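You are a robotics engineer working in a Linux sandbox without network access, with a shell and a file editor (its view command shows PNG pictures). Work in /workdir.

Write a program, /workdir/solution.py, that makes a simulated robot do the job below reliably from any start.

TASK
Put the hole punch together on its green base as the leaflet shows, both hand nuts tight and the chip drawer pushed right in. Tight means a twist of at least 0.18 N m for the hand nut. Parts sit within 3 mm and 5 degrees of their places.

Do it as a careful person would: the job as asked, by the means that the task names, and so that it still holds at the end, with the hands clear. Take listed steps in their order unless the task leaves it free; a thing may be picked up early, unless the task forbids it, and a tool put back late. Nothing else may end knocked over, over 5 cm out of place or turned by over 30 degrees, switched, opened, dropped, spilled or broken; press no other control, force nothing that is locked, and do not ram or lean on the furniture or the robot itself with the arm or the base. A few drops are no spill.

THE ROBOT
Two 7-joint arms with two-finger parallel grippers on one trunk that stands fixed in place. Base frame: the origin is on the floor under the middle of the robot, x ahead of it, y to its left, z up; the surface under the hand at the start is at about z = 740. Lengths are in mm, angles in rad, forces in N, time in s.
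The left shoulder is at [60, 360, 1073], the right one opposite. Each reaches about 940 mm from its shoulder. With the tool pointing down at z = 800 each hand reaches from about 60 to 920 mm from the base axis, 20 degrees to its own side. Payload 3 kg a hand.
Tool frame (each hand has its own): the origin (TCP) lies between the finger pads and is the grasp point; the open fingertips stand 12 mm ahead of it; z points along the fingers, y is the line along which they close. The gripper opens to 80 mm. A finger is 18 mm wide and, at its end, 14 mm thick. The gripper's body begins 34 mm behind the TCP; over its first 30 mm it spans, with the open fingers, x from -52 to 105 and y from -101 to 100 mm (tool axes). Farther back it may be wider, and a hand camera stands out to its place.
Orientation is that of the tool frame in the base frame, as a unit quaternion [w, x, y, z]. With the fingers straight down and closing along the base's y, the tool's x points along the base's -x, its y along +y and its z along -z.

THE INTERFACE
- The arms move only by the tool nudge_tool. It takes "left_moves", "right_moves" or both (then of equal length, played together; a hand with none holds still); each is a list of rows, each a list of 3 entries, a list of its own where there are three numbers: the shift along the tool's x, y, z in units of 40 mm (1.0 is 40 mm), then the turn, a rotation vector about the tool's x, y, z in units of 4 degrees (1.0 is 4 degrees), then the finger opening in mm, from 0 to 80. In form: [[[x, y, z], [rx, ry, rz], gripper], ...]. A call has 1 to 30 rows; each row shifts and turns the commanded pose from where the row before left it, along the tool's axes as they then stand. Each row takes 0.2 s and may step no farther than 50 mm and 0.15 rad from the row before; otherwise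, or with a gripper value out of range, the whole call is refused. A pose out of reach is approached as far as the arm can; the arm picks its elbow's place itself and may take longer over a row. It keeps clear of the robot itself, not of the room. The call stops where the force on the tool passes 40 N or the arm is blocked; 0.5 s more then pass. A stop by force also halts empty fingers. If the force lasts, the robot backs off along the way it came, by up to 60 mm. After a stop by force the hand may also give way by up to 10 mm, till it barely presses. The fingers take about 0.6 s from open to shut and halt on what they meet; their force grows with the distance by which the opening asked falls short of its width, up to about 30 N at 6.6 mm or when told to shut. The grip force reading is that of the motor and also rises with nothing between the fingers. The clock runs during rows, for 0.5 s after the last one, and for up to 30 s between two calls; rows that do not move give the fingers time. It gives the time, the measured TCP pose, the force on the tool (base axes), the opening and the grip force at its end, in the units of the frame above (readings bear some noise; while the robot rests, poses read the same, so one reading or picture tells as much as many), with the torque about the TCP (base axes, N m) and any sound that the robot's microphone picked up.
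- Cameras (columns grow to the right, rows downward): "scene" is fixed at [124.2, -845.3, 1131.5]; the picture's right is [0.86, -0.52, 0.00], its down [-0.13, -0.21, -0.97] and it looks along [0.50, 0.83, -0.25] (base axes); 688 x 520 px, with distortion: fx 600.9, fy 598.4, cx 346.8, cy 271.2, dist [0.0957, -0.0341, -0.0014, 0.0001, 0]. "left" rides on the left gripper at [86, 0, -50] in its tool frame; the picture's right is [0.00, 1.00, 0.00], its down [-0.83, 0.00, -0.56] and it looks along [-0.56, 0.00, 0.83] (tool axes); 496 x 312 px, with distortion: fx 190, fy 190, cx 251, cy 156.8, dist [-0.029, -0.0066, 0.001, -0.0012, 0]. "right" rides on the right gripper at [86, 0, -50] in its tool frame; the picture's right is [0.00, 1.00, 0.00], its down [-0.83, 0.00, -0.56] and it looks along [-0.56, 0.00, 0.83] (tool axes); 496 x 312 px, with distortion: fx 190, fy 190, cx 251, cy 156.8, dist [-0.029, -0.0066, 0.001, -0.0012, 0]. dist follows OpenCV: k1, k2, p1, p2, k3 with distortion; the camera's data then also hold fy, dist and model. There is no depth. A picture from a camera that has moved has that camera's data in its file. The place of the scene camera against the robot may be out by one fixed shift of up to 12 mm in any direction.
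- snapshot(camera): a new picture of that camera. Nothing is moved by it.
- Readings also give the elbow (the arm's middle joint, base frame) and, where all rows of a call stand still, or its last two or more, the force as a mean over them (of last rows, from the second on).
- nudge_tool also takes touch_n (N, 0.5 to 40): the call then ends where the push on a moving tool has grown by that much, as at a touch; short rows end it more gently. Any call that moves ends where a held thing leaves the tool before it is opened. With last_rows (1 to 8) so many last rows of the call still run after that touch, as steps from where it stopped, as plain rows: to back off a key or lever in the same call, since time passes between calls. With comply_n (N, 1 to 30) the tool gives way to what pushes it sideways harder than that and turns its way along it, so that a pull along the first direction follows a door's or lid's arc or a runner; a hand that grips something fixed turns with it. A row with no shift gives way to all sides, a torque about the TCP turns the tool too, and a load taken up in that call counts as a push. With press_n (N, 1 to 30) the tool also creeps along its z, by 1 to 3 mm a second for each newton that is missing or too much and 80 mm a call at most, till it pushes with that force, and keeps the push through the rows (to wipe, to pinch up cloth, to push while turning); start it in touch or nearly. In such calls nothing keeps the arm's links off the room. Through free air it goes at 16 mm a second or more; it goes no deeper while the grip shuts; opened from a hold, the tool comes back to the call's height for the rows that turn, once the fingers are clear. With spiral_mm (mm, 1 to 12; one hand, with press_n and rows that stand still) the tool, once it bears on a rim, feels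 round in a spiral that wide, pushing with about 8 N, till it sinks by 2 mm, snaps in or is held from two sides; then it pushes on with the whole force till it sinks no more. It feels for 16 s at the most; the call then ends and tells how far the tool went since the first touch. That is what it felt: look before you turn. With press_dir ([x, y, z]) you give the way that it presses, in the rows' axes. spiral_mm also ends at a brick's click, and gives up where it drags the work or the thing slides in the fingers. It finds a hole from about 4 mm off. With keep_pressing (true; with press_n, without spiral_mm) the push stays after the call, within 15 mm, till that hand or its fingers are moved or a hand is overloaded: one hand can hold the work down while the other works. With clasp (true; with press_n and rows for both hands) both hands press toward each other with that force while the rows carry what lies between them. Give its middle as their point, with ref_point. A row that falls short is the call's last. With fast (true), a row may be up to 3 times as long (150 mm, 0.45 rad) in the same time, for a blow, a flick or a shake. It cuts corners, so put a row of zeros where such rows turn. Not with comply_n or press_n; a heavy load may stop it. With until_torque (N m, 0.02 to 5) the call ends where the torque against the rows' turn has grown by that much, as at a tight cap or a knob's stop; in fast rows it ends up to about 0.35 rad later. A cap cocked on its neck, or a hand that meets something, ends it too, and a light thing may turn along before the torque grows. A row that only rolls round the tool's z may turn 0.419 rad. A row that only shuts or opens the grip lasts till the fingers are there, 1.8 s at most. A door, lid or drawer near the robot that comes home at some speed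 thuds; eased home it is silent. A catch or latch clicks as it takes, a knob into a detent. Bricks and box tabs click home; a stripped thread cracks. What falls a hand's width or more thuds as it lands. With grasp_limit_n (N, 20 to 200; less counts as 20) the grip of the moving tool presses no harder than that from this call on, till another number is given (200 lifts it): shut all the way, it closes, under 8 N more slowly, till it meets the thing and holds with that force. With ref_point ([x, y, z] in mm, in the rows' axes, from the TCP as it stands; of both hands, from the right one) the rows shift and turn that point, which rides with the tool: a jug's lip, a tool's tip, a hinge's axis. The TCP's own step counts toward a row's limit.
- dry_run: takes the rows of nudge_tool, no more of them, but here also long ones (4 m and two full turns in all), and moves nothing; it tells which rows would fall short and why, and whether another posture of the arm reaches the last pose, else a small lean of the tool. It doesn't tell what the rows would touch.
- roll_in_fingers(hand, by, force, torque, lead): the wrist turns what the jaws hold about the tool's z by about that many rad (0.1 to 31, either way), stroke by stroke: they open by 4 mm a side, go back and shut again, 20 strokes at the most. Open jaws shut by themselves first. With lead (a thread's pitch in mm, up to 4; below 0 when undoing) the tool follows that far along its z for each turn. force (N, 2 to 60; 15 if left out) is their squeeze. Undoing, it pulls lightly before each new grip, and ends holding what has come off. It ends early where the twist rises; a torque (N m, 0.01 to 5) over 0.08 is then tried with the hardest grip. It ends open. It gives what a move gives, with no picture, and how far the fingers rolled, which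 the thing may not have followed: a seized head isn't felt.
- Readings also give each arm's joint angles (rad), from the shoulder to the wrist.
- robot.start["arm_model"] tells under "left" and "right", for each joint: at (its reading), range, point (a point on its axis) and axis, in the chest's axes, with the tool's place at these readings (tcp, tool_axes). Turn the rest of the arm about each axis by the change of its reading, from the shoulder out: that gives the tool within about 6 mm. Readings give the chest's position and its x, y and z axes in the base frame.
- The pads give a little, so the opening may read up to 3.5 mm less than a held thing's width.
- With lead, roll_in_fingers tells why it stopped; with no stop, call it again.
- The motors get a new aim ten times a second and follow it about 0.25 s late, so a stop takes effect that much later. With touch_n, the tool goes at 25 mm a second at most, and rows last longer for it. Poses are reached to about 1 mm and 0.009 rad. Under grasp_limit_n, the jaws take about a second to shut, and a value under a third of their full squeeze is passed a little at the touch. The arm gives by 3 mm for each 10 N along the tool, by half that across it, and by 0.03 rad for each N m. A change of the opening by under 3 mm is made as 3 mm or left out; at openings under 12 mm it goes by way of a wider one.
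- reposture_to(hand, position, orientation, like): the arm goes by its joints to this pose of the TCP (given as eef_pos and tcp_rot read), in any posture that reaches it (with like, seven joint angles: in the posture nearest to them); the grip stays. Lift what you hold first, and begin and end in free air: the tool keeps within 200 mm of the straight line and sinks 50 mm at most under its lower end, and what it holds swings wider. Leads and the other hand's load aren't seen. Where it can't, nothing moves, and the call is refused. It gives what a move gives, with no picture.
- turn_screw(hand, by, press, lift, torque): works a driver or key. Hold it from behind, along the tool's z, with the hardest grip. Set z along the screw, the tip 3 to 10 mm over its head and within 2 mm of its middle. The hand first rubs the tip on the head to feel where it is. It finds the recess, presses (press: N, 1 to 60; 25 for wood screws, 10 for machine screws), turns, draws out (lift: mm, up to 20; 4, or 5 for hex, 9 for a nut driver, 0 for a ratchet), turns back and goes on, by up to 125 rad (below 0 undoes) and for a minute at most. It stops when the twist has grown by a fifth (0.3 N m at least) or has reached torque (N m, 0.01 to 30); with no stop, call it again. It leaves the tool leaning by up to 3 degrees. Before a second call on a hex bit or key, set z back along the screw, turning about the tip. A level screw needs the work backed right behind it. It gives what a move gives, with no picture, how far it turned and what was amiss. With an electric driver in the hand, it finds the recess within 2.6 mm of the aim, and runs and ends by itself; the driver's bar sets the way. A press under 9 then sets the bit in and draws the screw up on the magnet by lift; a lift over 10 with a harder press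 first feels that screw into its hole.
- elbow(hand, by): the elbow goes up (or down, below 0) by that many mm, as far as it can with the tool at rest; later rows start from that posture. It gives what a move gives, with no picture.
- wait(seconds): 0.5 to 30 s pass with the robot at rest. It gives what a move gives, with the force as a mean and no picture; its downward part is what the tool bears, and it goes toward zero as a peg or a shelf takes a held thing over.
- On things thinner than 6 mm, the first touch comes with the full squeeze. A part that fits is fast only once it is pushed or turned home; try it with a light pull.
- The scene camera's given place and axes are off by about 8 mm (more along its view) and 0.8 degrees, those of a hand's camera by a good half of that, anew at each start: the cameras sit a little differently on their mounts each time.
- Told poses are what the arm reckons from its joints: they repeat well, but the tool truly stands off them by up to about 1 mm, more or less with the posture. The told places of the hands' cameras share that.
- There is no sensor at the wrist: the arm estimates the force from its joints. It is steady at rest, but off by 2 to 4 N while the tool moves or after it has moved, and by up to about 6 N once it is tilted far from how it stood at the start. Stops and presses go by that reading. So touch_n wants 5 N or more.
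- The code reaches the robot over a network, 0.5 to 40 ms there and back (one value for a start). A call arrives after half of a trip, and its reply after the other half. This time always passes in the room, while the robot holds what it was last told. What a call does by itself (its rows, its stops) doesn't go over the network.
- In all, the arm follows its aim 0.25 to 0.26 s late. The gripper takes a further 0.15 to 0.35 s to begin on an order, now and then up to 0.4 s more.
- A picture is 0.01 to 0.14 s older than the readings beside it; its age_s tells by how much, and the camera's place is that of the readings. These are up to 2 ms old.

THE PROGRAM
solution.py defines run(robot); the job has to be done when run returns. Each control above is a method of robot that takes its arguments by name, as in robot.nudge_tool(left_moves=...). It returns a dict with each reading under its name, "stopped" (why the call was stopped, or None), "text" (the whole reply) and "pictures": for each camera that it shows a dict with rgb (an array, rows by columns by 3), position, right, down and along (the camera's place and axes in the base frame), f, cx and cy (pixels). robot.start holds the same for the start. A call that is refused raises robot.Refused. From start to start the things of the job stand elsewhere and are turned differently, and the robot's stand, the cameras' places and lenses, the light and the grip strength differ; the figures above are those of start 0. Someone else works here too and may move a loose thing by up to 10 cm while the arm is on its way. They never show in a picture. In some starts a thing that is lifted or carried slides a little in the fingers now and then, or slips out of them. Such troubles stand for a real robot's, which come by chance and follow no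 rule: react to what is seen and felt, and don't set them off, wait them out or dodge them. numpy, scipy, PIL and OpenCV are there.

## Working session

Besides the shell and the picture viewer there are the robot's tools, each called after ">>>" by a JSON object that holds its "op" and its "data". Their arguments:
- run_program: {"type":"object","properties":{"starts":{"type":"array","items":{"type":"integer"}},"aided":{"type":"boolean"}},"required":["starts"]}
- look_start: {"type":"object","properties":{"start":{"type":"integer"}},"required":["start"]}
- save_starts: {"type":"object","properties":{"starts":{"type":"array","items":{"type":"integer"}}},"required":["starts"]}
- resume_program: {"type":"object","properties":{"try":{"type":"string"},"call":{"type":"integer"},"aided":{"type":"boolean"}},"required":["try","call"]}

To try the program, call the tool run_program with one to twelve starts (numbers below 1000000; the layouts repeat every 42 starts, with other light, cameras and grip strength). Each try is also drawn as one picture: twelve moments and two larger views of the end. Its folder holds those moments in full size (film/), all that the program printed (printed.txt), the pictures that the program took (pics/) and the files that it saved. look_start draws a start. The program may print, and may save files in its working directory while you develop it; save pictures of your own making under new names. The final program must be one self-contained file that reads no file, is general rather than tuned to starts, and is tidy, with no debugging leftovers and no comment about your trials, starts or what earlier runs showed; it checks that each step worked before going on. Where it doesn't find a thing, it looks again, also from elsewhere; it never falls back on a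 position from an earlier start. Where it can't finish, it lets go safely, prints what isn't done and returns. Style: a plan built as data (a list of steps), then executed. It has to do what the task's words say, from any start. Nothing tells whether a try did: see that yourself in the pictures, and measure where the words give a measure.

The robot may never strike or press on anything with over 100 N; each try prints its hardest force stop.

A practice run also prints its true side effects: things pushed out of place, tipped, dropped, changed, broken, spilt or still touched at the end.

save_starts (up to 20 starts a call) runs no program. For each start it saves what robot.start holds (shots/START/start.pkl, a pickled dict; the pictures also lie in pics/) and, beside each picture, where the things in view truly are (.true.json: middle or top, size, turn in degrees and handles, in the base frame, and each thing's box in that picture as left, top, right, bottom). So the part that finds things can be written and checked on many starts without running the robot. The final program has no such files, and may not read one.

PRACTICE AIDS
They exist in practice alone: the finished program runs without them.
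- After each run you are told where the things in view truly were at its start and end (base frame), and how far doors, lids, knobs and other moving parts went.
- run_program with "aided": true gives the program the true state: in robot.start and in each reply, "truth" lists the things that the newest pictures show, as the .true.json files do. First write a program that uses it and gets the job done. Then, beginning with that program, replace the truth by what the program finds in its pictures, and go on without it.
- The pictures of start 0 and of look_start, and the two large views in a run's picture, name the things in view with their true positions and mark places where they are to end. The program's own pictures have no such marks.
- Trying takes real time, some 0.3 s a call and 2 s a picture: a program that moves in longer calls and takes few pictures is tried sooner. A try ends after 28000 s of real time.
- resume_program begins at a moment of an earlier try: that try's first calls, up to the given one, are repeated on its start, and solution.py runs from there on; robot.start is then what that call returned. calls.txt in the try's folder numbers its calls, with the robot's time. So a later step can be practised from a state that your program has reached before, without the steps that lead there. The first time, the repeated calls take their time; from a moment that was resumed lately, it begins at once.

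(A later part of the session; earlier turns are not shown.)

```bash
cd /workdir && wc -l src/*.py && cat src/00_head.py src/10_geometry.py src/15_solids.py src/20_arm.py
```

```text
   20 src/00_head.py
   60 src/10_geometry.py
  182 src/15_solids.py
   95 src/20_arm.py
  130 src/30_camera.py
   95 src/35_hand.py
  139 src/40_fit.py
  188 src/45_find.py
   71 src/50_room.py
  219 src/55_plan.py
  140 src/60_steps.py
  192 src/70_motion.py
  306 src/80_job.py
 1837 total
"""Puts the four-hole punch together on its green base, in the order of the leaflet.

Lengths are in mm and angles in degrees unless named otherwise. A pose is a 4 x 4 matrix.
The frame of a part has z up as the part sits in the punch, x along the row of pins and y
toward the back of the punch.
"""
import copy
import functools
import itertools
from dataclasses import dataclass, field

import cv2
import numpy as np
from scipy import ndimage, signal
from scipy.spatial.transform import Rotation

X, Y, Z = np.eye(3)
SIDES = ("left", "right")
TABLE = 740.0
MARGINS = (1, 2.3, 3.7, 5.5, 14)


# ---------------------------------------------------------------- poses

def shift(x=0.0, y=0.0, z=0.0):
    pose = np.eye(4)
    pose[:3, 3] = x, y, z
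    return pose


def spin(axis, degrees=1.0):
    """The rotation by the vector axis * degrees."""
    pose = np.eye(4)
    pose[:3, :3] = cv2.Rodrigues(np.radians(np.asarray(axis, float) * degrees))[0]
    return pose


def placed(pose, position):
    return np.c_[pose[:, :3], [*position, 1.0]]


def inverse(pose):
    return np.linalg.inv(pose)


def apply(pose, points):
    return np.asarray(points) @ pose[:3, :3].T + pose[:3, 3]


def unit(vectors):
    return vectors / np.maximum(np.linalg.norm(vectors, axis=-1, keepdims=True), 1e-9)


def turn_vector(pose):
    return Rotation.from_matrix(pose[..., :3, :3]).as_rotvec(degrees=True)


def angle_between(a, b):
    return np.degrees(np.arccos(np.clip(unit(a) @ unit(b), -1, 1)))


def distance(a, b):
    return np.linalg.norm(a[:3, 3] - b[:3, 3])


def bearing(vector):
    return np.degrees(np.arctan2(vector[1], vector[0]))


def wrapped(degrees):
    return (degrees + 180) % 360 - 180


def swing(start, end):
    """The shortest rotation that takes one direction to another."""
    axis = np.cross(start, end)
    return spin(unit(axis) if np.linalg.norm(axis) > 1e-9 else X, angle_between(start, end))


DOWN = spin(Y, 180)


# ---------------------------------------------------------------- shapes

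@dataclass
class Solid:
    """A box or an upright cylinder in the frame of its part. A hole has only its top rim seen."""
    pose: np.ndarray
    half: np.ndarray
    round: bool
    colour: str

    def corners(self):
        return self.filling(self.half.min() if self.round else 1e4)

    def edges(self, pitch):
        """Rows of: a point on an edge, the edge's direction and the normals of its two faces."""
        sides = 24 if self.round else 4
        turns = (np.arange(sides + 1) + 0.5) * 2 * np.pi / sides
        ring = np.c_[np.cos(turns), np.sin(turns), 0 * turns]
        corners = (ring * 1.005 if self.round else np.sign(ring)) * self.half
        normals = unit(np.cross(np.diff(corners, axis=0), Z))
        top, rows = Z * self.half, []
        for i, normal in enumerate(normals):
            for a, b, other in ((corners[i] + top, corners[i + 1] + top, Z),
                                (corners[i] - top, corners[i + 1] - top, -Z),
                                (corners[i] - top, corners[i] + top, normals[i - 1])):
                count = max(1, int(np.linalg.norm(b - a) / pitch))
                rows += [(a + (b - a) * (k + 1) / (count + 1), unit(b - a), normal, other) for k in range(count)]
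        rows = np.array(rows) @ self.pose[:3, :3].T
        rows[:, 0] += self.pose[:3, 3]
        return rows

    def filling(self, pitch):
        """Points that fill the solid up to its faces."""
        grid = np.stack(np.meshgrid(*[np.linspace(-1, 1, 2 + int(2 * h / pitch)) for h in self.half]), -1).reshape(-1, 3)
        if self.round:
            grid[:, :2] *= np.abs(grid[:, :2]).max(axis=1, keepdims=True) / np.hypot(*grid[:, :2].T)[:, None].clip(1e-9)
        return apply(self.pose, grid * self.half)


def box(x, y, z, colour=""):
    return Solid(shift(*np.mean([x, y, z], axis=1)), np.ptp([x, y, z], axis=1) / 2, False, colour)


def rod(x, y, diameter, z, colour=""):
    return Solid(shift(x, y, np.mean(z)), np.array([diameter, diameter, np.ptp(z)]) / 2, True, colour)


class Solids:
    """Solids put in their places, for questions about many points at once."""

    def __init__(self, groups):
        pairs = [(pose, solid) for pose, solids in groups for solid in solids]
        self.frames = inverse(np.reshape([pose @ solid.pose for pose, solid in pairs], (-1, 4, 4)))
        self.half = np.reshape([solid.half for _, solid in pairs], (-1, 1, 3))
        self.round = np.array([solid.round for _, solid in pairs], bool)

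    def local(self, points):
        return points @ self.frames[:, :3, :3].transpose(0, 2, 1) + self.frames[:, None, :3, 3]

    def crossed(self, starts, ends):
        return self.entries(starts, ends) < 1

    def entries(self, starts, ends):
        """For each line from a start to its end: the share of the way up to the first solid, or 1."""
        origin = self.local(starts) / self.half
        way = self.local(np.atleast_2d(ends)) / self.half - origin + 1e-9
        first, second = (-1 - origin) / way, (1 - origin) / way
        near, far = np.minimum(first, second).max(axis=2), np.maximum(first, second).min(axis=2)
        origin, way = origin[self.round, :, :2], way[self.round, :, :2]
        a, b, c = (way * way).sum(2), (way * origin).sum(2), (origin * origin).sum(2) - 1
        root = np.sqrt(np.maximum(b * b - a * c, 0))
        near[self.round] = np.maximum(near[self.round], (-b - root) / a)
        far[self.round] = np.minimum(far[self.round], (-b + root) / a)
        return np.where((near < far) & (far > 0), near, 1).min(axis=0, initial=1)

    def gaps(self, points):
        """The distance of each point from the nearest solid, below 0 inside it."""
        local = np.abs(self.local(points))
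        local[self.round, :, 0] = np.hypot(local[self.round, :, 0], local[self.round, :, 1])
        local[self.round, :, 1] = 0
        beyond = local - self.half
        gaps = np.linalg.norm(np.maximum(beyond, 0), axis=2) + np.minimum(beyond.max(axis=2), 0)
        return gaps.min(axis=0, initial=1e3)


class Kind:
    """The shape of one sort of thing."""

    def __init__(self, name, solids, holes=(), pitch=4.0, lies=(0,), lifts=(0, 8), lookalikes=(), fringe=0.0):
        """lies: the tilts about x in which it may rest; lifts: the heights of what it may rest on;
        lookalikes: turns that hardly change its look from above; fringe: how much larger it is than it looks."""
        self.lookalikes, self.fringe = lookalikes, fringe
        self.name, self.solids, self.holes, self.lies, self.lifts = name, solids, holes, lies, lifts
        self.round = all(solid.round and not solid.pose[:2, 3].any() for solid in solids)
        self.colour = solids[0].colour
        self.points = np.concatenate([solid.filling(pitch) for solid in solids])
        cores = [apply(solid.pose, apply(inverse(solid.pose), solid.filling(pitch)) * (1 - 1.2 / solid.half).clip(0.3))
                 for solid in solids if solid.colour == self.colour]
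        self.core = np.random.default_rng(0).permutation(np.concatenate(cores))[:120]
        self.middle = (self.points.min(axis=0) + self.points.max(axis=0)) / 2
        self.radius = np.linalg.norm(self.points - self.middle, axis=1).max()
        rims = [hole.edges(pitch) for hole in holes]
        rims = [rim[rim[:, 3, 2] > 0.5] * [[1], [1], [-1], [1]] for rim in rims]
        edges = [solid.edges(pitch) for solid in solids] + rims
        self.edges = np.concatenate(edges)
        self.edge_colours = np.repeat([solid.colour for solid in (*solids, *holes)], [len(e) for e in edges])
        self.rim = np.arange(len(self.edges)) >= len(self.edges) - sum(map(len, rims))

    def keep_edges(self, chosen):
        self.edges, self.edge_colours, self.rim = self.edges[chosen], self.edge_colours[chosen], self.rim[chosen]


@dataclass(eq=False)
class Thing:
    kind: Kind
    pose: np.ndarray
    support: float = 0.0

    @property
    def middle(self):
        return apply(self.pose, self.kind.middle)

    @property
    def tilt(self):
        return angle_between(self.pose[:3, 2], Z)

    def tops(self):
        """The corner of the thing's footprint, and its height there for every square millimetre and margin."""
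        points = apply(self.pose, self.kind.points)
        low, high = points.min(axis=0).astype(int) - MARGINS[-1] - 1, points.max(axis=0).astype(int) + MARGINS[-1] + 3
        above = np.mgrid[low[0]:high[0], low[1]:high[1], high[2]:high[2] + 1].reshape(3, -1).T
        depth = high[2] - TABLE
        heights = high[2] - depth * solids_of([self]).entries(above, above - depth * Z)
        heights = heights.reshape(high[:2] - low[:2]).astype(np.float32)
        radii = np.hypot(*np.mgrid[-MARGINS[-1]:MARGINS[-1] + 1, -MARGINS[-1]:MARGINS[-1] + 1])
        return low[:2], np.dstack([cv2.dilate(heights, np.uint8(radii <= margin)) for margin in MARGINS])


def solids_of(things):
    return Solids([(thing.pose, thing.kind.solids) for thing in things])


REVERSED = [(0, 0, 180)]
PROPPED = [(22, 0, 0), (-22, 0, 0), (0, 22, 0), (0, -22, 0)]
ROW = [(x, -10) for x in (-48, -16, 16, 48)]
STUDS = [(-78, 12), (78, 12)]
POSTS = [(-32, 12), (32, 12)]

BASE = Kind("base", [box((-107.8, 107.8), (-44.8, 44.8), (0.4, 28), "green"),
                     *[rod(x, y, 8, (28, 70), "steel") for x, y in STUDS]],
            [rod(x, y, 8, (20, 28), "green") for x, y in ROW], pitch=5, lifts=(0,), lookalikes=REVERSED)
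DIE = Kind("die plate", [box((-90, 90), (-22, 22), (0, 6), "slate")],
           [*[rod(x, y, 6.4, (0, 6), "slate") for x, y in ROW], *[rod(x, y, 8.6, (0, 6), "slate") for x, y in STUDS]],
           lookalikes=REVERSED)
SPACER = Kind("spacer", [rod(0, 0, 20, (0, 5), "yellow")], [rod(0, 0, 8.6, (0, 5), "yellow")],
              pitch=2.5, lifts=(0, 8, 16))
GUIDE = Kind("guide block", [box((-90, 90), (-22, 22), (0, 18), "steel"),
                             *[rod(x, y, 8, (18, 70), "steel") for x, y in POSTS]],
             [*[rod(x, y, 12.8, (14, 18), "steel") for x, y in ROW],
              *[rod(x, y, 8.6, (0, 18), "steel") for x, y in STUDS]], lookalikes=REVERSED)
NUT = Kind("hand nut", [rod(0, 0, 28, (0, 16), "black")], [rod(0, 0, 8, (0, 16), "black")],
           pitch=3, lies=(0, 90), lookalikes=PROPPED)
SPRING = Kind("spring", [rod(0, 0, 11.3, (0.6, 25.4), "yellow")], pitch=2.5, lies=(0, 90), fringe=0.5)
PIN = Kind("pin", [rod(0, 0, 13.5, (40.4, 48.7), "steel"), rod(0, 0, 5.7, (1.6, 40.4), "steel"),
                   rod(0, 0, 4.4, (0.6, 1.6), "steel")], pitch=2.5, lies=(84, 0, 180), fringe=0.2)
BAR = Kind("press bar", [box((-62, 62), (-11, 11), (0, 12), "red"),
                         *[box((x - 10, x + 10), (11, 31), (0, 12), "red") for x, _ in POSTS],
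                         rod(0, 0, 15, (12, 23), "black"), rod(0, 0, 35, (23, 38), "black")],
           [rod(x, 22, 8.6, (0, 12), "red") for x, _ in POSTS])
DRAWER = Kind("chip drawer", [box((-63, 63), (-20, 47), (0, 16), "blue"), box((-12, 12), (-46, -20), (0, 16), "blue")])
BOARD = Kind("board", [box((-88, 88), (-68, 68), (0, 8), "wood"), box((-82, 82), (34, 58), (8, 28), "wood"),
                       *[rod(x, 0, 6, (8, 20), "steel") for x in (-66, -22, 22, 66)],
                       *[rod(x, -46, 12, (8, 16), "wood") for x in (-66, -22)]],
             [rod(x, 46, 7, (8, 28), "wood") for x in (-66, -22, 22, 66)], pitch=5, lifts=(0,), lookalikes=REVERSED)
REST = Kind("slat rest", [*[box((-51, 51), (y - 6, y + 6), (0, 4), "wood") for y in (-62, 62)],
                          *[box((x - 5, x + 5), (-68, 68), (0, 8), "wood") for x in (-56, 56)]], pitch=5, lifts=(0,))
PADS = Kind("pads", [box((-9.47, 9.47), (y, y + 7.74), (-4.74, 9.33), "black") for y in (-48.74, 41)], pitch=0.4)
PADS.keep_edges(np.abs(PADS.edges[:, 0, 1]) > 42.5)


# ---------------------------------------------------------------- arms

class Kinematics:
    """Forward and inverse kinematics of one arm, for many postures at once."""

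    def __init__(self, model, chest):
        self.rest = np.array(model["at"])
        self.low, self.high = np.array(model["range"]).T
        self.points = apply(chest, model["point"])
        self.axes = unit(np.array(model["axis"]) @ chest[:3, :3].T)
        self.skews = np.array([np.cross(np.eye(3), axis) for axis in self.axes])
        self.tool = chest @ pose_of(model["tcp"], model["tool_axes"])
        self.shoulder = self.points[0]

    def forward(self, joints):
        """The tool's poses, and a point on and the direction of each joint's axis."""
        angles = (joints - self.rest)[..., None, None]
        turns = np.eye(3) + np.sin(angles) * self.skews + (1 - np.cos(angles)) * (self.skews @ self.skews)
        links = np.tile(np.eye(4), (len(joints), 7, 1, 1))
        links[..., :3, :3] = turns
        links[..., :3, 3] = self.points - (turns @ self.points[..., None])[..., 0]
        for i in range(1, 7):
            links[:, i] = links[:, i - 1] @ links[:, i]
        rotations = links[..., :3, :3]
        points = (rotations @ self.points[..., None])[..., 0] + links[..., :3, 3]
        return links[:, 6] @ self.tool, points, (rotations @ self.axes[..., None])[..., 0]

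    def converge(self, targets, joints, steps, upright=0.0):
        """Damped least squares; 'upright' draws the elbow into the arm's vertical plane."""
        for step in range(steps + 1):
            tools, points, axes = self.forward(joints)
            offset = (targets[:, :3, 3] - tools[:, :3, 3]) / 400
            twist = np.radians(turn_vector(targets[:, :3, :3] @ tools[:, :3, :3].transpose(0, 2, 1)))
            error = np.c_[offset, twist]
            if step == steps:
                break
            jacobian = np.concatenate([np.cross(axes, tools[:, None, :3, 3] - points) / 400, axes], axis=2)
            solver = jacobian @ np.linalg.inv(jacobian.transpose(0, 2, 1) @ jacobian + 4e-4 * np.eye(6))
            change = (solver @ error[..., None])[..., 0]
            if upright and step < steps - 6:
                pull = -upright * joints * [0, 0, 1, 0, 0.5, 0, 0]
                change += pull - (solver @ (pull[:, None] @ jacobian).transpose(0, 2, 1))[..., 0]
            change /= np.maximum(1, np.abs(change).max(axis=1, keepdims=True) / 0.4)
            joints = np.clip(joints + change, self.low, self.high)
        return joints, np.linalg.norm(error, axis=1) < 0.003

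    def postures(self, targets):
        """Elbow-up postures for these poses, and how much room each leaves at the joints."""
        seeds = np.tile(self.rest, (len(targets), 1))
        sweep = [bearing(t[:3, 3] - self.shoulder) - bearing(self.tool[:3, 3] - self.shoulder) for t in targets]
        roll = [heading(t) - heading(self.tool) - s for t, s in zip(targets, sweep)]
        seeds[:, 0] += np.radians(sweep) * np.sign(self.axes[0, 2])
        seeds[:, 6] += np.radians(roll) * np.sign(self.axes[6, 2])
        middle = (self.low[6] + self.high[6]) / 2
        seeds[:, 6] = middle + np.radians(wrapped(np.degrees(seeds[:, 6] - middle)))
        joints, reached = self.converge(targets, np.clip(seeds, self.low, self.high), 24, upright=0.3)
        return joints, np.where(reached, self.room(joints), -1.0)

    def room(self, joints):
        """The least angle in rad to a joint's end or to the stretched elbow."""
        ends = np.minimum(joints - self.low, self.high - joints).min(axis=1)
        return np.minimum(ends, joints[:, 3] - 0.55)

    def track(self, joints, path):
        """The postures that the arm passes along a path, or None where it would fall short."""
        passed = [np.array([joints])]
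        for pose in path:
            joints, reached = self.converge(pose[None], passed[-1], 4)
            if not reached[0]:
                return None
            passed.append(joints)
        return np.concatenate(passed[1:])


def pose_of(position, axes):
    pose = shift(*position)
    pose[:3, :3] = Rotation.from_matrix(np.transpose(axes)).as_matrix()
    return pose


def heading(tool):
    """The tool's turn about the vertical, counted from DOWN, with its lean taken out."""
    return bearing((swing(tool[:3, 2], -Z) @ tool)[:3, 0] * -1)


def interpolate(start, end, stride, winding=0):
    """Poses on the straight way from start to end; winding adds whole turns about the vertical."""
    leans = [turn_vector(swing(-Z, pose[:3, 2])) for pose in (start, end)]
    roll = wrapped(heading(end) - heading(start)) + 360 * winding
    turning = np.hypot(roll, np.linalg.norm(leans[1] - leans[0]))
    count = int(max(1, np.ceil(distance(start, end) / stride), np.ceil(turning / 7.0)))
    return [placed(spin(leans[0] + t * (leans[1] - leans[0])) @ spin(Z, heading(start) + t * roll) @ DOWN,
                   start[:3, 3] + t * (end[:3, 3] - start[:3, 3])) for t in np.arange(1, count + 1) / count]
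```

```bash
cd /workdir && cat src/30_camera.py src/35_hand.py src/40_fit.py
```

```text
# ---------------------------------------------------------------- pictures

# Colours as ranges of the logarithms of red / green, blue / green and brightness, against the table's.
COLOURS = {
    "table": [(-0.04, 0.045), (-0.06, 0.048), (-1.0, 0.5)],
    "green": [(-0.5, -0.15), (-0.08, 0.14), (-2, 0.4)],
    "steel": [(-0.14, 0.05), (0.048, 0.23), (-0.85, 1)],
    "slate": [(-0.14, 0.01), (0.07, 0.25), (-1.5, -0.15)],
    "black": [(-0.13, 0.06), (0.02, 0.23), (-3, -0.25)],
    "red": [(0.28, 1.5), (-0.03, 0.24), (-2, 0.5)],
    "blue": [(-0.6, -0.07), (0.27, 0.9), (-2, 0.5)],
    "yellow": [(-0.08, 0.25), (-1.5, -0.245), (-2, 1)],
    "wood": [(0.075, 0.28), (-0.245, -0.03), (-1.4, 0.4)],
}


def likeness(tint, colour):
    """From 0 to 1: how well each tint goes with a colour."""
    low, high = np.array(COLOURS[colour], np.float32).T
    within = np.minimum(tint - low, high - tint) / np.float32([0.04, 0.04, 0.3])
    return np.clip(0.5 + np.minimum(np.minimum(within[..., 0], within[..., 1]), within[..., 2]), 0, 1)


def tints(rgb):
    logs = np.log(rgb.astype(np.float32) + 6)
    return np.stack([logs[..., 0] - logs[..., 1], logs[..., 2] - logs[..., 1], logs.mean(axis=-1)], axis=-1)


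def commonest(values, widths):
    """The densest spot of a cloud of values."""
    middle = np.median(values, axis=0)
    for scale in (5, 3, 2, 1, 1, 1):
        weights = np.exp(-0.5 * (((values - middle) / (scale * np.array(widths))) ** 2).sum(axis=1)) + 1e-12
        middle = weights @ values / weights.sum()
    return middle


def sample(image, pixels):
    """The image's values at pixels given as rows by columns by 2."""
    return cv2.remap(image, pixels.astype(np.float32), None, cv2.INTER_LINEAR, borderMode=cv2.BORDER_REPLICATE)


class View:
    """One picture of a hand camera, with the pose of the tool that took it."""

    def __init__(self, picture, hand):
        self.hand, self.width, self.told = hand, hand.width, hand.told
        self.rgb = cv2.GaussianBlur(picture["rgb"].astype(np.float32), None, 0.6)
        self.lens = np.array([[picture["f"], 0, picture["cx"] - 0.5],
                              [0, picture.get("fy", picture["f"]), picture["cy"] - 0.5], [0, 0, 1]])
        self.distortion = np.array(picture["dist"], float)
        self.maps = {}

    @property
    def tool(self):
        return self.hand.offset @ self.told

    @property
    def camera(self):
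        return self.tool @ self.hand.mount

    def pixels(self, local):
        """The pixels of points in the camera's frame."""
        x, y = local[..., 0], local[..., 1]
        depth = np.maximum(local[..., 2], np.hypot(x, y) / 2)
        x, y = x / depth, y / depth
        k1, k2, p1, p2 = self.distortion[:4].tolist()
        (fx, _, cx), (_, fy, cy) = self.lens[:2].tolist()
        r2 = x * x + y * y
        radial = 1 + k1 * r2 + k2 * r2 * r2
        return np.stack([cx + fx * (x * radial + 2 * p1 * x * y + p2 * (r2 + 2 * x * x)),
                         cy + fy * (y * radial + 2 * p2 * x * y + p1 * (r2 + 2 * y * y))], axis=-1)

    def project(self, points):
        return self.pixels(apply(inverse(self.camera), points))

    def rays(self, pixels):
        flat = cv2.undistortPoints(np.reshape(pixels, (-1, 1, 2)).astype(float), self.lens, self.distortion)[:, 0]
        return unit(np.c_[flat, np.ones(len(flat))] @ self.camera[:3, :3].T)

    def at_height(self, pixels, height):
        rays, eye = self.rays(pixels), self.camera[:3, 3]
        return eye + rays * ((height - eye[2]) / np.minimum(rays[:, 2], -1e-3))[:, None]

    def tints(self):
        """Each pixel's tint against that of the table around it."""
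        if "tints" not in self.maps:
            tint = (tints(self.rgb) - self.hand.table_tint).astype(np.float32)
            coarse = np.ascontiguousarray(tint[2::4, 2::4])
            bare = likeness(coarse, "table")[..., None] ** 2 * self.open_pixels()[2::4, 2::4, None]
            around = cv2.GaussianBlur(np.dstack([coarse * bare, bare]), None, 8)
            self.maps["tints"] = tint - cv2.resize(around[..., :3] / (around[..., 3:] + 0.08), tint.shape[1::-1])
        return self.maps["tints"]

    def likeness(self, colour):
        if colour not in self.maps:
            self.maps[colour] = likeness(self.tints(), colour)
        return self.maps[colour]

    def shades(self):
        """Brightness, two colour differences and the likeness to steel: edges are looked for in these."""
        if "shades" not in self.maps:
            red, blue, light = self.hand.table_tint
            balanced = self.rgb / np.exp(light + np.array([red, 0, blue]) - (red + blue) / 3)
            mixed = balanced @ [[0.33, 1.5, 0], [0.33, -1.5, -1.5], [0.33, 0, 1.5]]
            steel = 0.25 * cv2.GaussianBlur(self.likeness("steel"), None, 0.7)
            self.maps["shades"] = np.dstack([mixed, steel]).astype(np.float32)
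        return self.maps["shades"]

    def open_pixels(self):
        """1 where the picture shows the room, 0 at its border and on the gripper."""
        if "open" not in self.maps:
            to_camera = inverse(self.hand.mount)
            mask = np.zeros(self.rgb.shape[:2], np.float32)
            mask[2:min(len(mask) - 2, int(self.pixels(apply(to_camera, [19, 70, -34]))[1])), 2:-2] = 1
            for side, sections in itertools.product((-1, 1), itertools.pairwise(FINGER_SECTIONS)):
                corners = [(x, side * (self.width / 2 + y), z) for z, depth, *ys in sections for x in (-depth, depth) for y in ys]
                outline = cv2.convexHull(self.pixels(apply(to_camera, corners)).astype(np.float32))
                cv2.fillConvexPoly(mask, np.round(outline).astype(np.int32), 0)
            self.maps["open"] = cv2.erode(mask, np.ones((3, 3)))
        return self.maps["open"]

    def shows(self, pixels):
        return sample(self.open_pixels(), pixels.reshape(len(pixels), -1, 2)).reshape(pixels.shape[:-1]) > 0.5


# z, half the depth, and from where to where a finger stands out beyond half the opening
FINGER_SECTIONS = [(11.2, 9, 0.5, 14), (-5.5, 9, 0.5, 16), (-23, 11, 9, 27), (-38, 11, 0, 27)]


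# ---------------------------------------------------------------- hands

def rows_for(step, opening):
    """The fewest rows that make this step of the tool."""
    way, turn = step[:3, 3].round(3), turn_vector(step).round(3)
    most = 8.2 if way.any() or turn[:2].any() else 23
    count = int(max(1, np.ceil(np.linalg.norm(way) / 48), np.ceil(np.linalg.norm(turn) / most)))
    return [[(apply(spin(turn, -done / count), way) / count / 40).tolist(), (turn / count / 4).tolist(), float(opening)]
            for done in range(count)]


class Hand:
    """One arm with its gripper and camera. Its load is what it holds, in the tool's frame."""

    def __init__(self, robot, side):
        start = robot.start
        self.robot, self.side = robot, side
        self.arm = Kinematics(start["arm_model"][side], pose_of(start["chest position"], start["chest axes"]))
        self.offset, self.opening, self.load, self.misses = np.eye(4), 80.0, None, []
        self.read(start)
        picture = start["pictures"][side]
        self.mount = self.told_mount = inverse(self.told) @ pose_of(picture["position"], [picture[k] for k in ("right", "down", "along")])
        self.learn_table([View(picture, self)])

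    @property
    def pose(self):
        return self.offset @ self.told

    def learn_table(self, views):
        upper = np.concatenate([tints(view.rgb[:200:4, ::4]).reshape(-1, 3) for view in views])
        self.table_tint = commonest(upper, [0.02, 0.02, 0.3])

    def read(self, reply):
        w, x, y, z = reply[self.side + "_tcp_rot"]
        self.told = pose_of(reply[self.side + "_eef_pos"], Rotation.from_quat([x, y, z, w]).as_matrix().T)
        self.joints = np.array(reply[self.side + "_joint angles"])
        self.width = reply[self.side + "_width"]
        self.force = np.array(reply[self.side + "_wrist_force"])  #D
        self.torque = np.array(reply[self.side + "_ft_torque"])  #D
        self.stopped = reply["stopped"] or ""
        if self.load and (self.width < 2 or "left the tool" in self.stopped):
            note("LOST", self.load.kind.name, self.pose[:3, 3], self.width, self.stopped[:80])  #D
            self.load = None

    def follow(self, path, openings=None, **options):
        """Runs through these poses; tells whether nothing stopped the hand."""
        legs = zip([self.pose, *path], path, openings or itertools.repeat(self.opening))
        rows = [row for start, end, opening in legs for row in rows_for(inverse(start) @ end, opening)]
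        for first in range(0, len(rows), 30):
            self.read(self.robot.nudge_tool(**{self.side + "_moves": rows[first:first + 30]}, **options))
            if self.stopped:
                return False
        return True

    def slide(self, target, stride=40.0, **options):
        return self.follow(interpolate(self.pose, target, stride), **options)

    def ease(self, target):
        """A small correction, made by way of a little hop because the joints stick."""
        self.follow([shift(z=4) @ target, target, target])

    def feel_in(self, inward):
        """Presses gently that way and circles until the load sinks into its hole; tells whether it did."""
        self.follow([self.pose], press_n=7, spiral_mm=3, press_dir=(inward @ self.pose[:3, :3]).tolist())
        return "sank" in self.stopped

    def twist(self, degrees, torque, pitch):
        """Turns what lies between the fingers down its thread; tells whether it took that torque."""
        self.read(self.robot.roll_in_fingers(hand=self.side, by=np.radians(degrees).item(), force=40, torque=torque, lead=pitch))
        return "torque asked for" in self.stopped

    def roll_to(self, pose):
        """Opens, and only then rolls to the heading of that pose."""
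        self.follow([self.pose, self.pose @ spin(Z, wrapped(heading(self.pose) - heading(pose)))])

    def rise(self, height):
        return self.slide(shift(z=height) @ self.pose, 15)

    def grip(self, opening):
        self.opening = opening
        self.follow([self.pose])

    def reposture(self, target, joints):
        x, y, z, w = Rotation.from_matrix(target[:3, :3]).as_quat()
        try:
            self.read(self.robot.reposture_to(hand=self.side, position=target[:3, 3].tolist(),
                                              orientation=[w, x, y, z], like=joints.tolist()))
        except self.robot.Refused:
            return False
        return not self.stopped

    def look(self):
        return View(self.robot.snapshot(camera=self.side)["pictures"][self.side], self)


# ---------------------------------------------------------------- fitting shapes to pictures

class Outline:
    """A thing's visible outline in one view, with the edges that the picture has near it."""

    def __init__(self, view, kind, pose, blockers, reach):
        self.view = view
        eye = view.camera[:3, 3]
        points, tangents, first, second = kind.edges.transpose(1, 0, 2)
        toward = unit(apply(inverse(pose), eye) - points)
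        facing = [(normals * toward).sum(axis=1) > 0 for normals in (first, second)]
        keep = np.flatnonzero(np.where(kind.rim, facing[1], facing[0] != facing[1]))
        outward = unit(np.cross(tangents, toward))
        outward *= np.sign((outward * (first + second * ~kind.rim[:, None])).sum(axis=1, keepdims=True))
        pixels = view.project(apply(pose, points))
        keep = keep[view.shows(pixels)[keep]]
        lifted = apply(pose, (points + 0.6 * np.where(kind.rim[:, None], second, outward))[keep])
        keep = keep[~(blockers.crossed(lifted, eye) | Solids([(pose, kind.solids)]).crossed(lifted, eye))]
        self.points, self.anchors, self.kept = points[keep], pixels[keep], keep
        if not len(keep):
            return
        along, across = (view.project(apply(pose, self.points + 0.2 * d[keep])) - self.anchors for d in (tangents, outward))
        along = unit(along)
        self.normals = unit(across - along * (across * along).sum(axis=1, keepdims=True))
        self.find_edges(along, kind.edge_colours[keep], reach)

    def find_edges(self, along, colours, reach):
        """Along each normal: where the picture has edges, and how much each looks like the thing's own."""
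        steps = np.arange(-reach - 2, reach + 2.1, 0.5)
        lines = self.anchors[:, None] + steps[:, None] * self.normals[:, None]
        shades = sum(sample(self.view.shades(), lines + side * along[:, None]) for side in (-0.8, 0, 0.8)) / 3
        slope = np.linalg.norm(shades[:, 2:] - shades[:, :-2], axis=2)
        before, peak, after = slope[:, 2:-4], slope[:, 3:-3], slope[:, 4:-2]
        self.offsets = steps[4:-4] + 0.25 * np.clip((before - after) / (before - 2 * peak + after - 1e-9), -1, 1)
        contrast = peak / (shades[:, 4:-4, 0] + 0.3)
        own = np.zeros(lines.shape[:2])
        for colour in set(colours):
            own[colours == colour] = sample(self.view.likeness(colour), lines[colours == colour])
        inside, outside = np.maximum(own[:, :-8], own[:, 1:-7]), own[:, 8:]
        self.strengths = ((peak > before) & (peak >= after)) * contrast ** 2 / (contrast ** 2 + 0.05 ** 2)
        self.strengths *= (0.1 + 0.9 * inside) * (1 - 0.6 * outside) * self.view.shows(lines[:, 4:-4])

    def shifts(self, in_camera):
        """How far each outline point moves along its normal with the thing at another pose."""
        return ((self.view.pixels(apply(in_camera, self.points)) - self.anchors) * self.normals).sum(axis=1)

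    def pull(self, shifts, blur):
        """The way from each outline point to the edges near it, and the trust in it."""
        gaps = self.offsets - shifts[:, None]
        weights = self.strengths * np.exp(-0.5 * (gaps / blur) ** 2)
        sharpened = weights ** 2
        return (sharpened * gaps).sum(axis=1) / (sharpened.sum(axis=1) + 1e-9), weights.max(axis=1)


def nudged(pose, change, about=(0, 0, 0)):
    """The pose shifted by change[:3] and turned by change[3:] about one of its own points."""
    centre = apply(pose, about)
    return shift(*(centre + change[:3])) @ spin(change[3:6]) @ shift(*-centre) @ pose


def settle(trace, spread, reaches):
    """The values that lay outlines best on their edges, and the share of the outlines that lies on edges.

    trace(values, reach) gives pairs of an outline and a function that tells, for any values,
    the pose of its thing in its camera. The values stay within about their spread.
    """
    spread = np.array(spread, float)
    values, probes = np.zeros(len(spread)), 0.01 * np.eye(len(spread))[spread > 0]
    for reach in reaches:
        traced = [(outline, pose) for outline, pose in trace(values, reach) if len(outline.points)]
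        if not traced:
            return values, 0.0
        slopes = np.concatenate([np.transpose([outline.shifts(pose(values + probe)) - outline.shifts(pose(values))
                                               for probe in probes]) for outline, pose in traced]) / 0.01
        for blur in np.geomspace(reach / 2, max(0.6, reach / 6), 5):
            gaps, trust = np.hstack([outline.pull(outline.shifts(pose(values)), blur) for outline, pose in traced])
            weighted, stiffness = slopes.T * trust / blur ** 2, spread[spread > 0] ** -2
            values[spread > 0] += np.linalg.solve(weighted @ slopes + np.diag(stiffness),
                                                  weighted @ gaps - stiffness * values[spread > 0])
    return values, trust.mean()


def fit(thing, views, others, spread, reaches=(6, 3, 2), frame=None):
    """The thing moved to where the views show it; the spread counts in a frame, or else about its middle."""
    blockers = solids_of(others)
    frame = shift(*thing.middle) if frame is None else frame

    def pose(values):
        return frame @ nudged(np.eye(4), values) @ inverse(frame) @ thing.pose

    def trace(values, reach):
        return [(Outline(view, thing.kind, pose(values), blockers, reach),
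                 lambda v, back=inverse(view.camera): back @ pose(v)) for view in views]

    values, support = settle(trace, spread, reaches)
    return Thing(thing.kind, pose(values), support)


def calibrate(base, views):
    """Finds the base, each camera's place on its gripper and each arm's offset, all at once.

    The base ties the views together; the finger pads, fully open, tie the camera to the tool.
    """
    hands = list(dict.fromkeys(view.hand for view in views))
    nothing = solids_of([])
    pad_views = []
    for hand in hands:
        own = [view for view in views if view.hand is hand]
        pad_views.append(copy.copy(own[0]))
        pad_views[-1].rgb = np.mean([view.rgb for view in own], axis=0)
        pad_views[-1].maps = {"open": np.ones(own[0].rgb.shape[:2], np.float32)}

    def mounting(values, hand):
        change = values[6 + 9 * hands.index(hand):][:9]
        return shift(*change[6:]), hand.told_mount @ nudged(np.eye(4), change)

    def base_in_camera(values, view):
        offset, mount = mounting(values, view.hand)
        return inverse(offset @ view.told @ mount) @ nudged(base.pose, values)

    def adopt(values):
        for hand in hands:
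            hand.offset, hand.mount = mounting(values, hand)
        for view in views:
            view.maps.pop("open", None)

    def trace(values, reach):
        adopt(values)
        traced = [(Outline(view, BASE, nudged(base.pose, values), nothing, reach),
                   lambda v, view=view: base_in_camera(v, view)) for view in views]
        return traced + [(Outline(view, PADS, view.tool, nothing, reach),
                          lambda v, view=view: inverse(mounting(v, view.hand)[1])) for view in pad_views if reach < 10]

    spread = [20, 20, 0, 0, 0, 10] + [5, 5, 10, 0.7, 0.7, 0.7, 0.5, 0.5, 0.5] * len(hands)
    values, support = settle(trace, spread, (16, 10, 6, 6, 3, 2))
    adopt(values)
    return Thing(BASE, nudged(base.pose, values), support)
```

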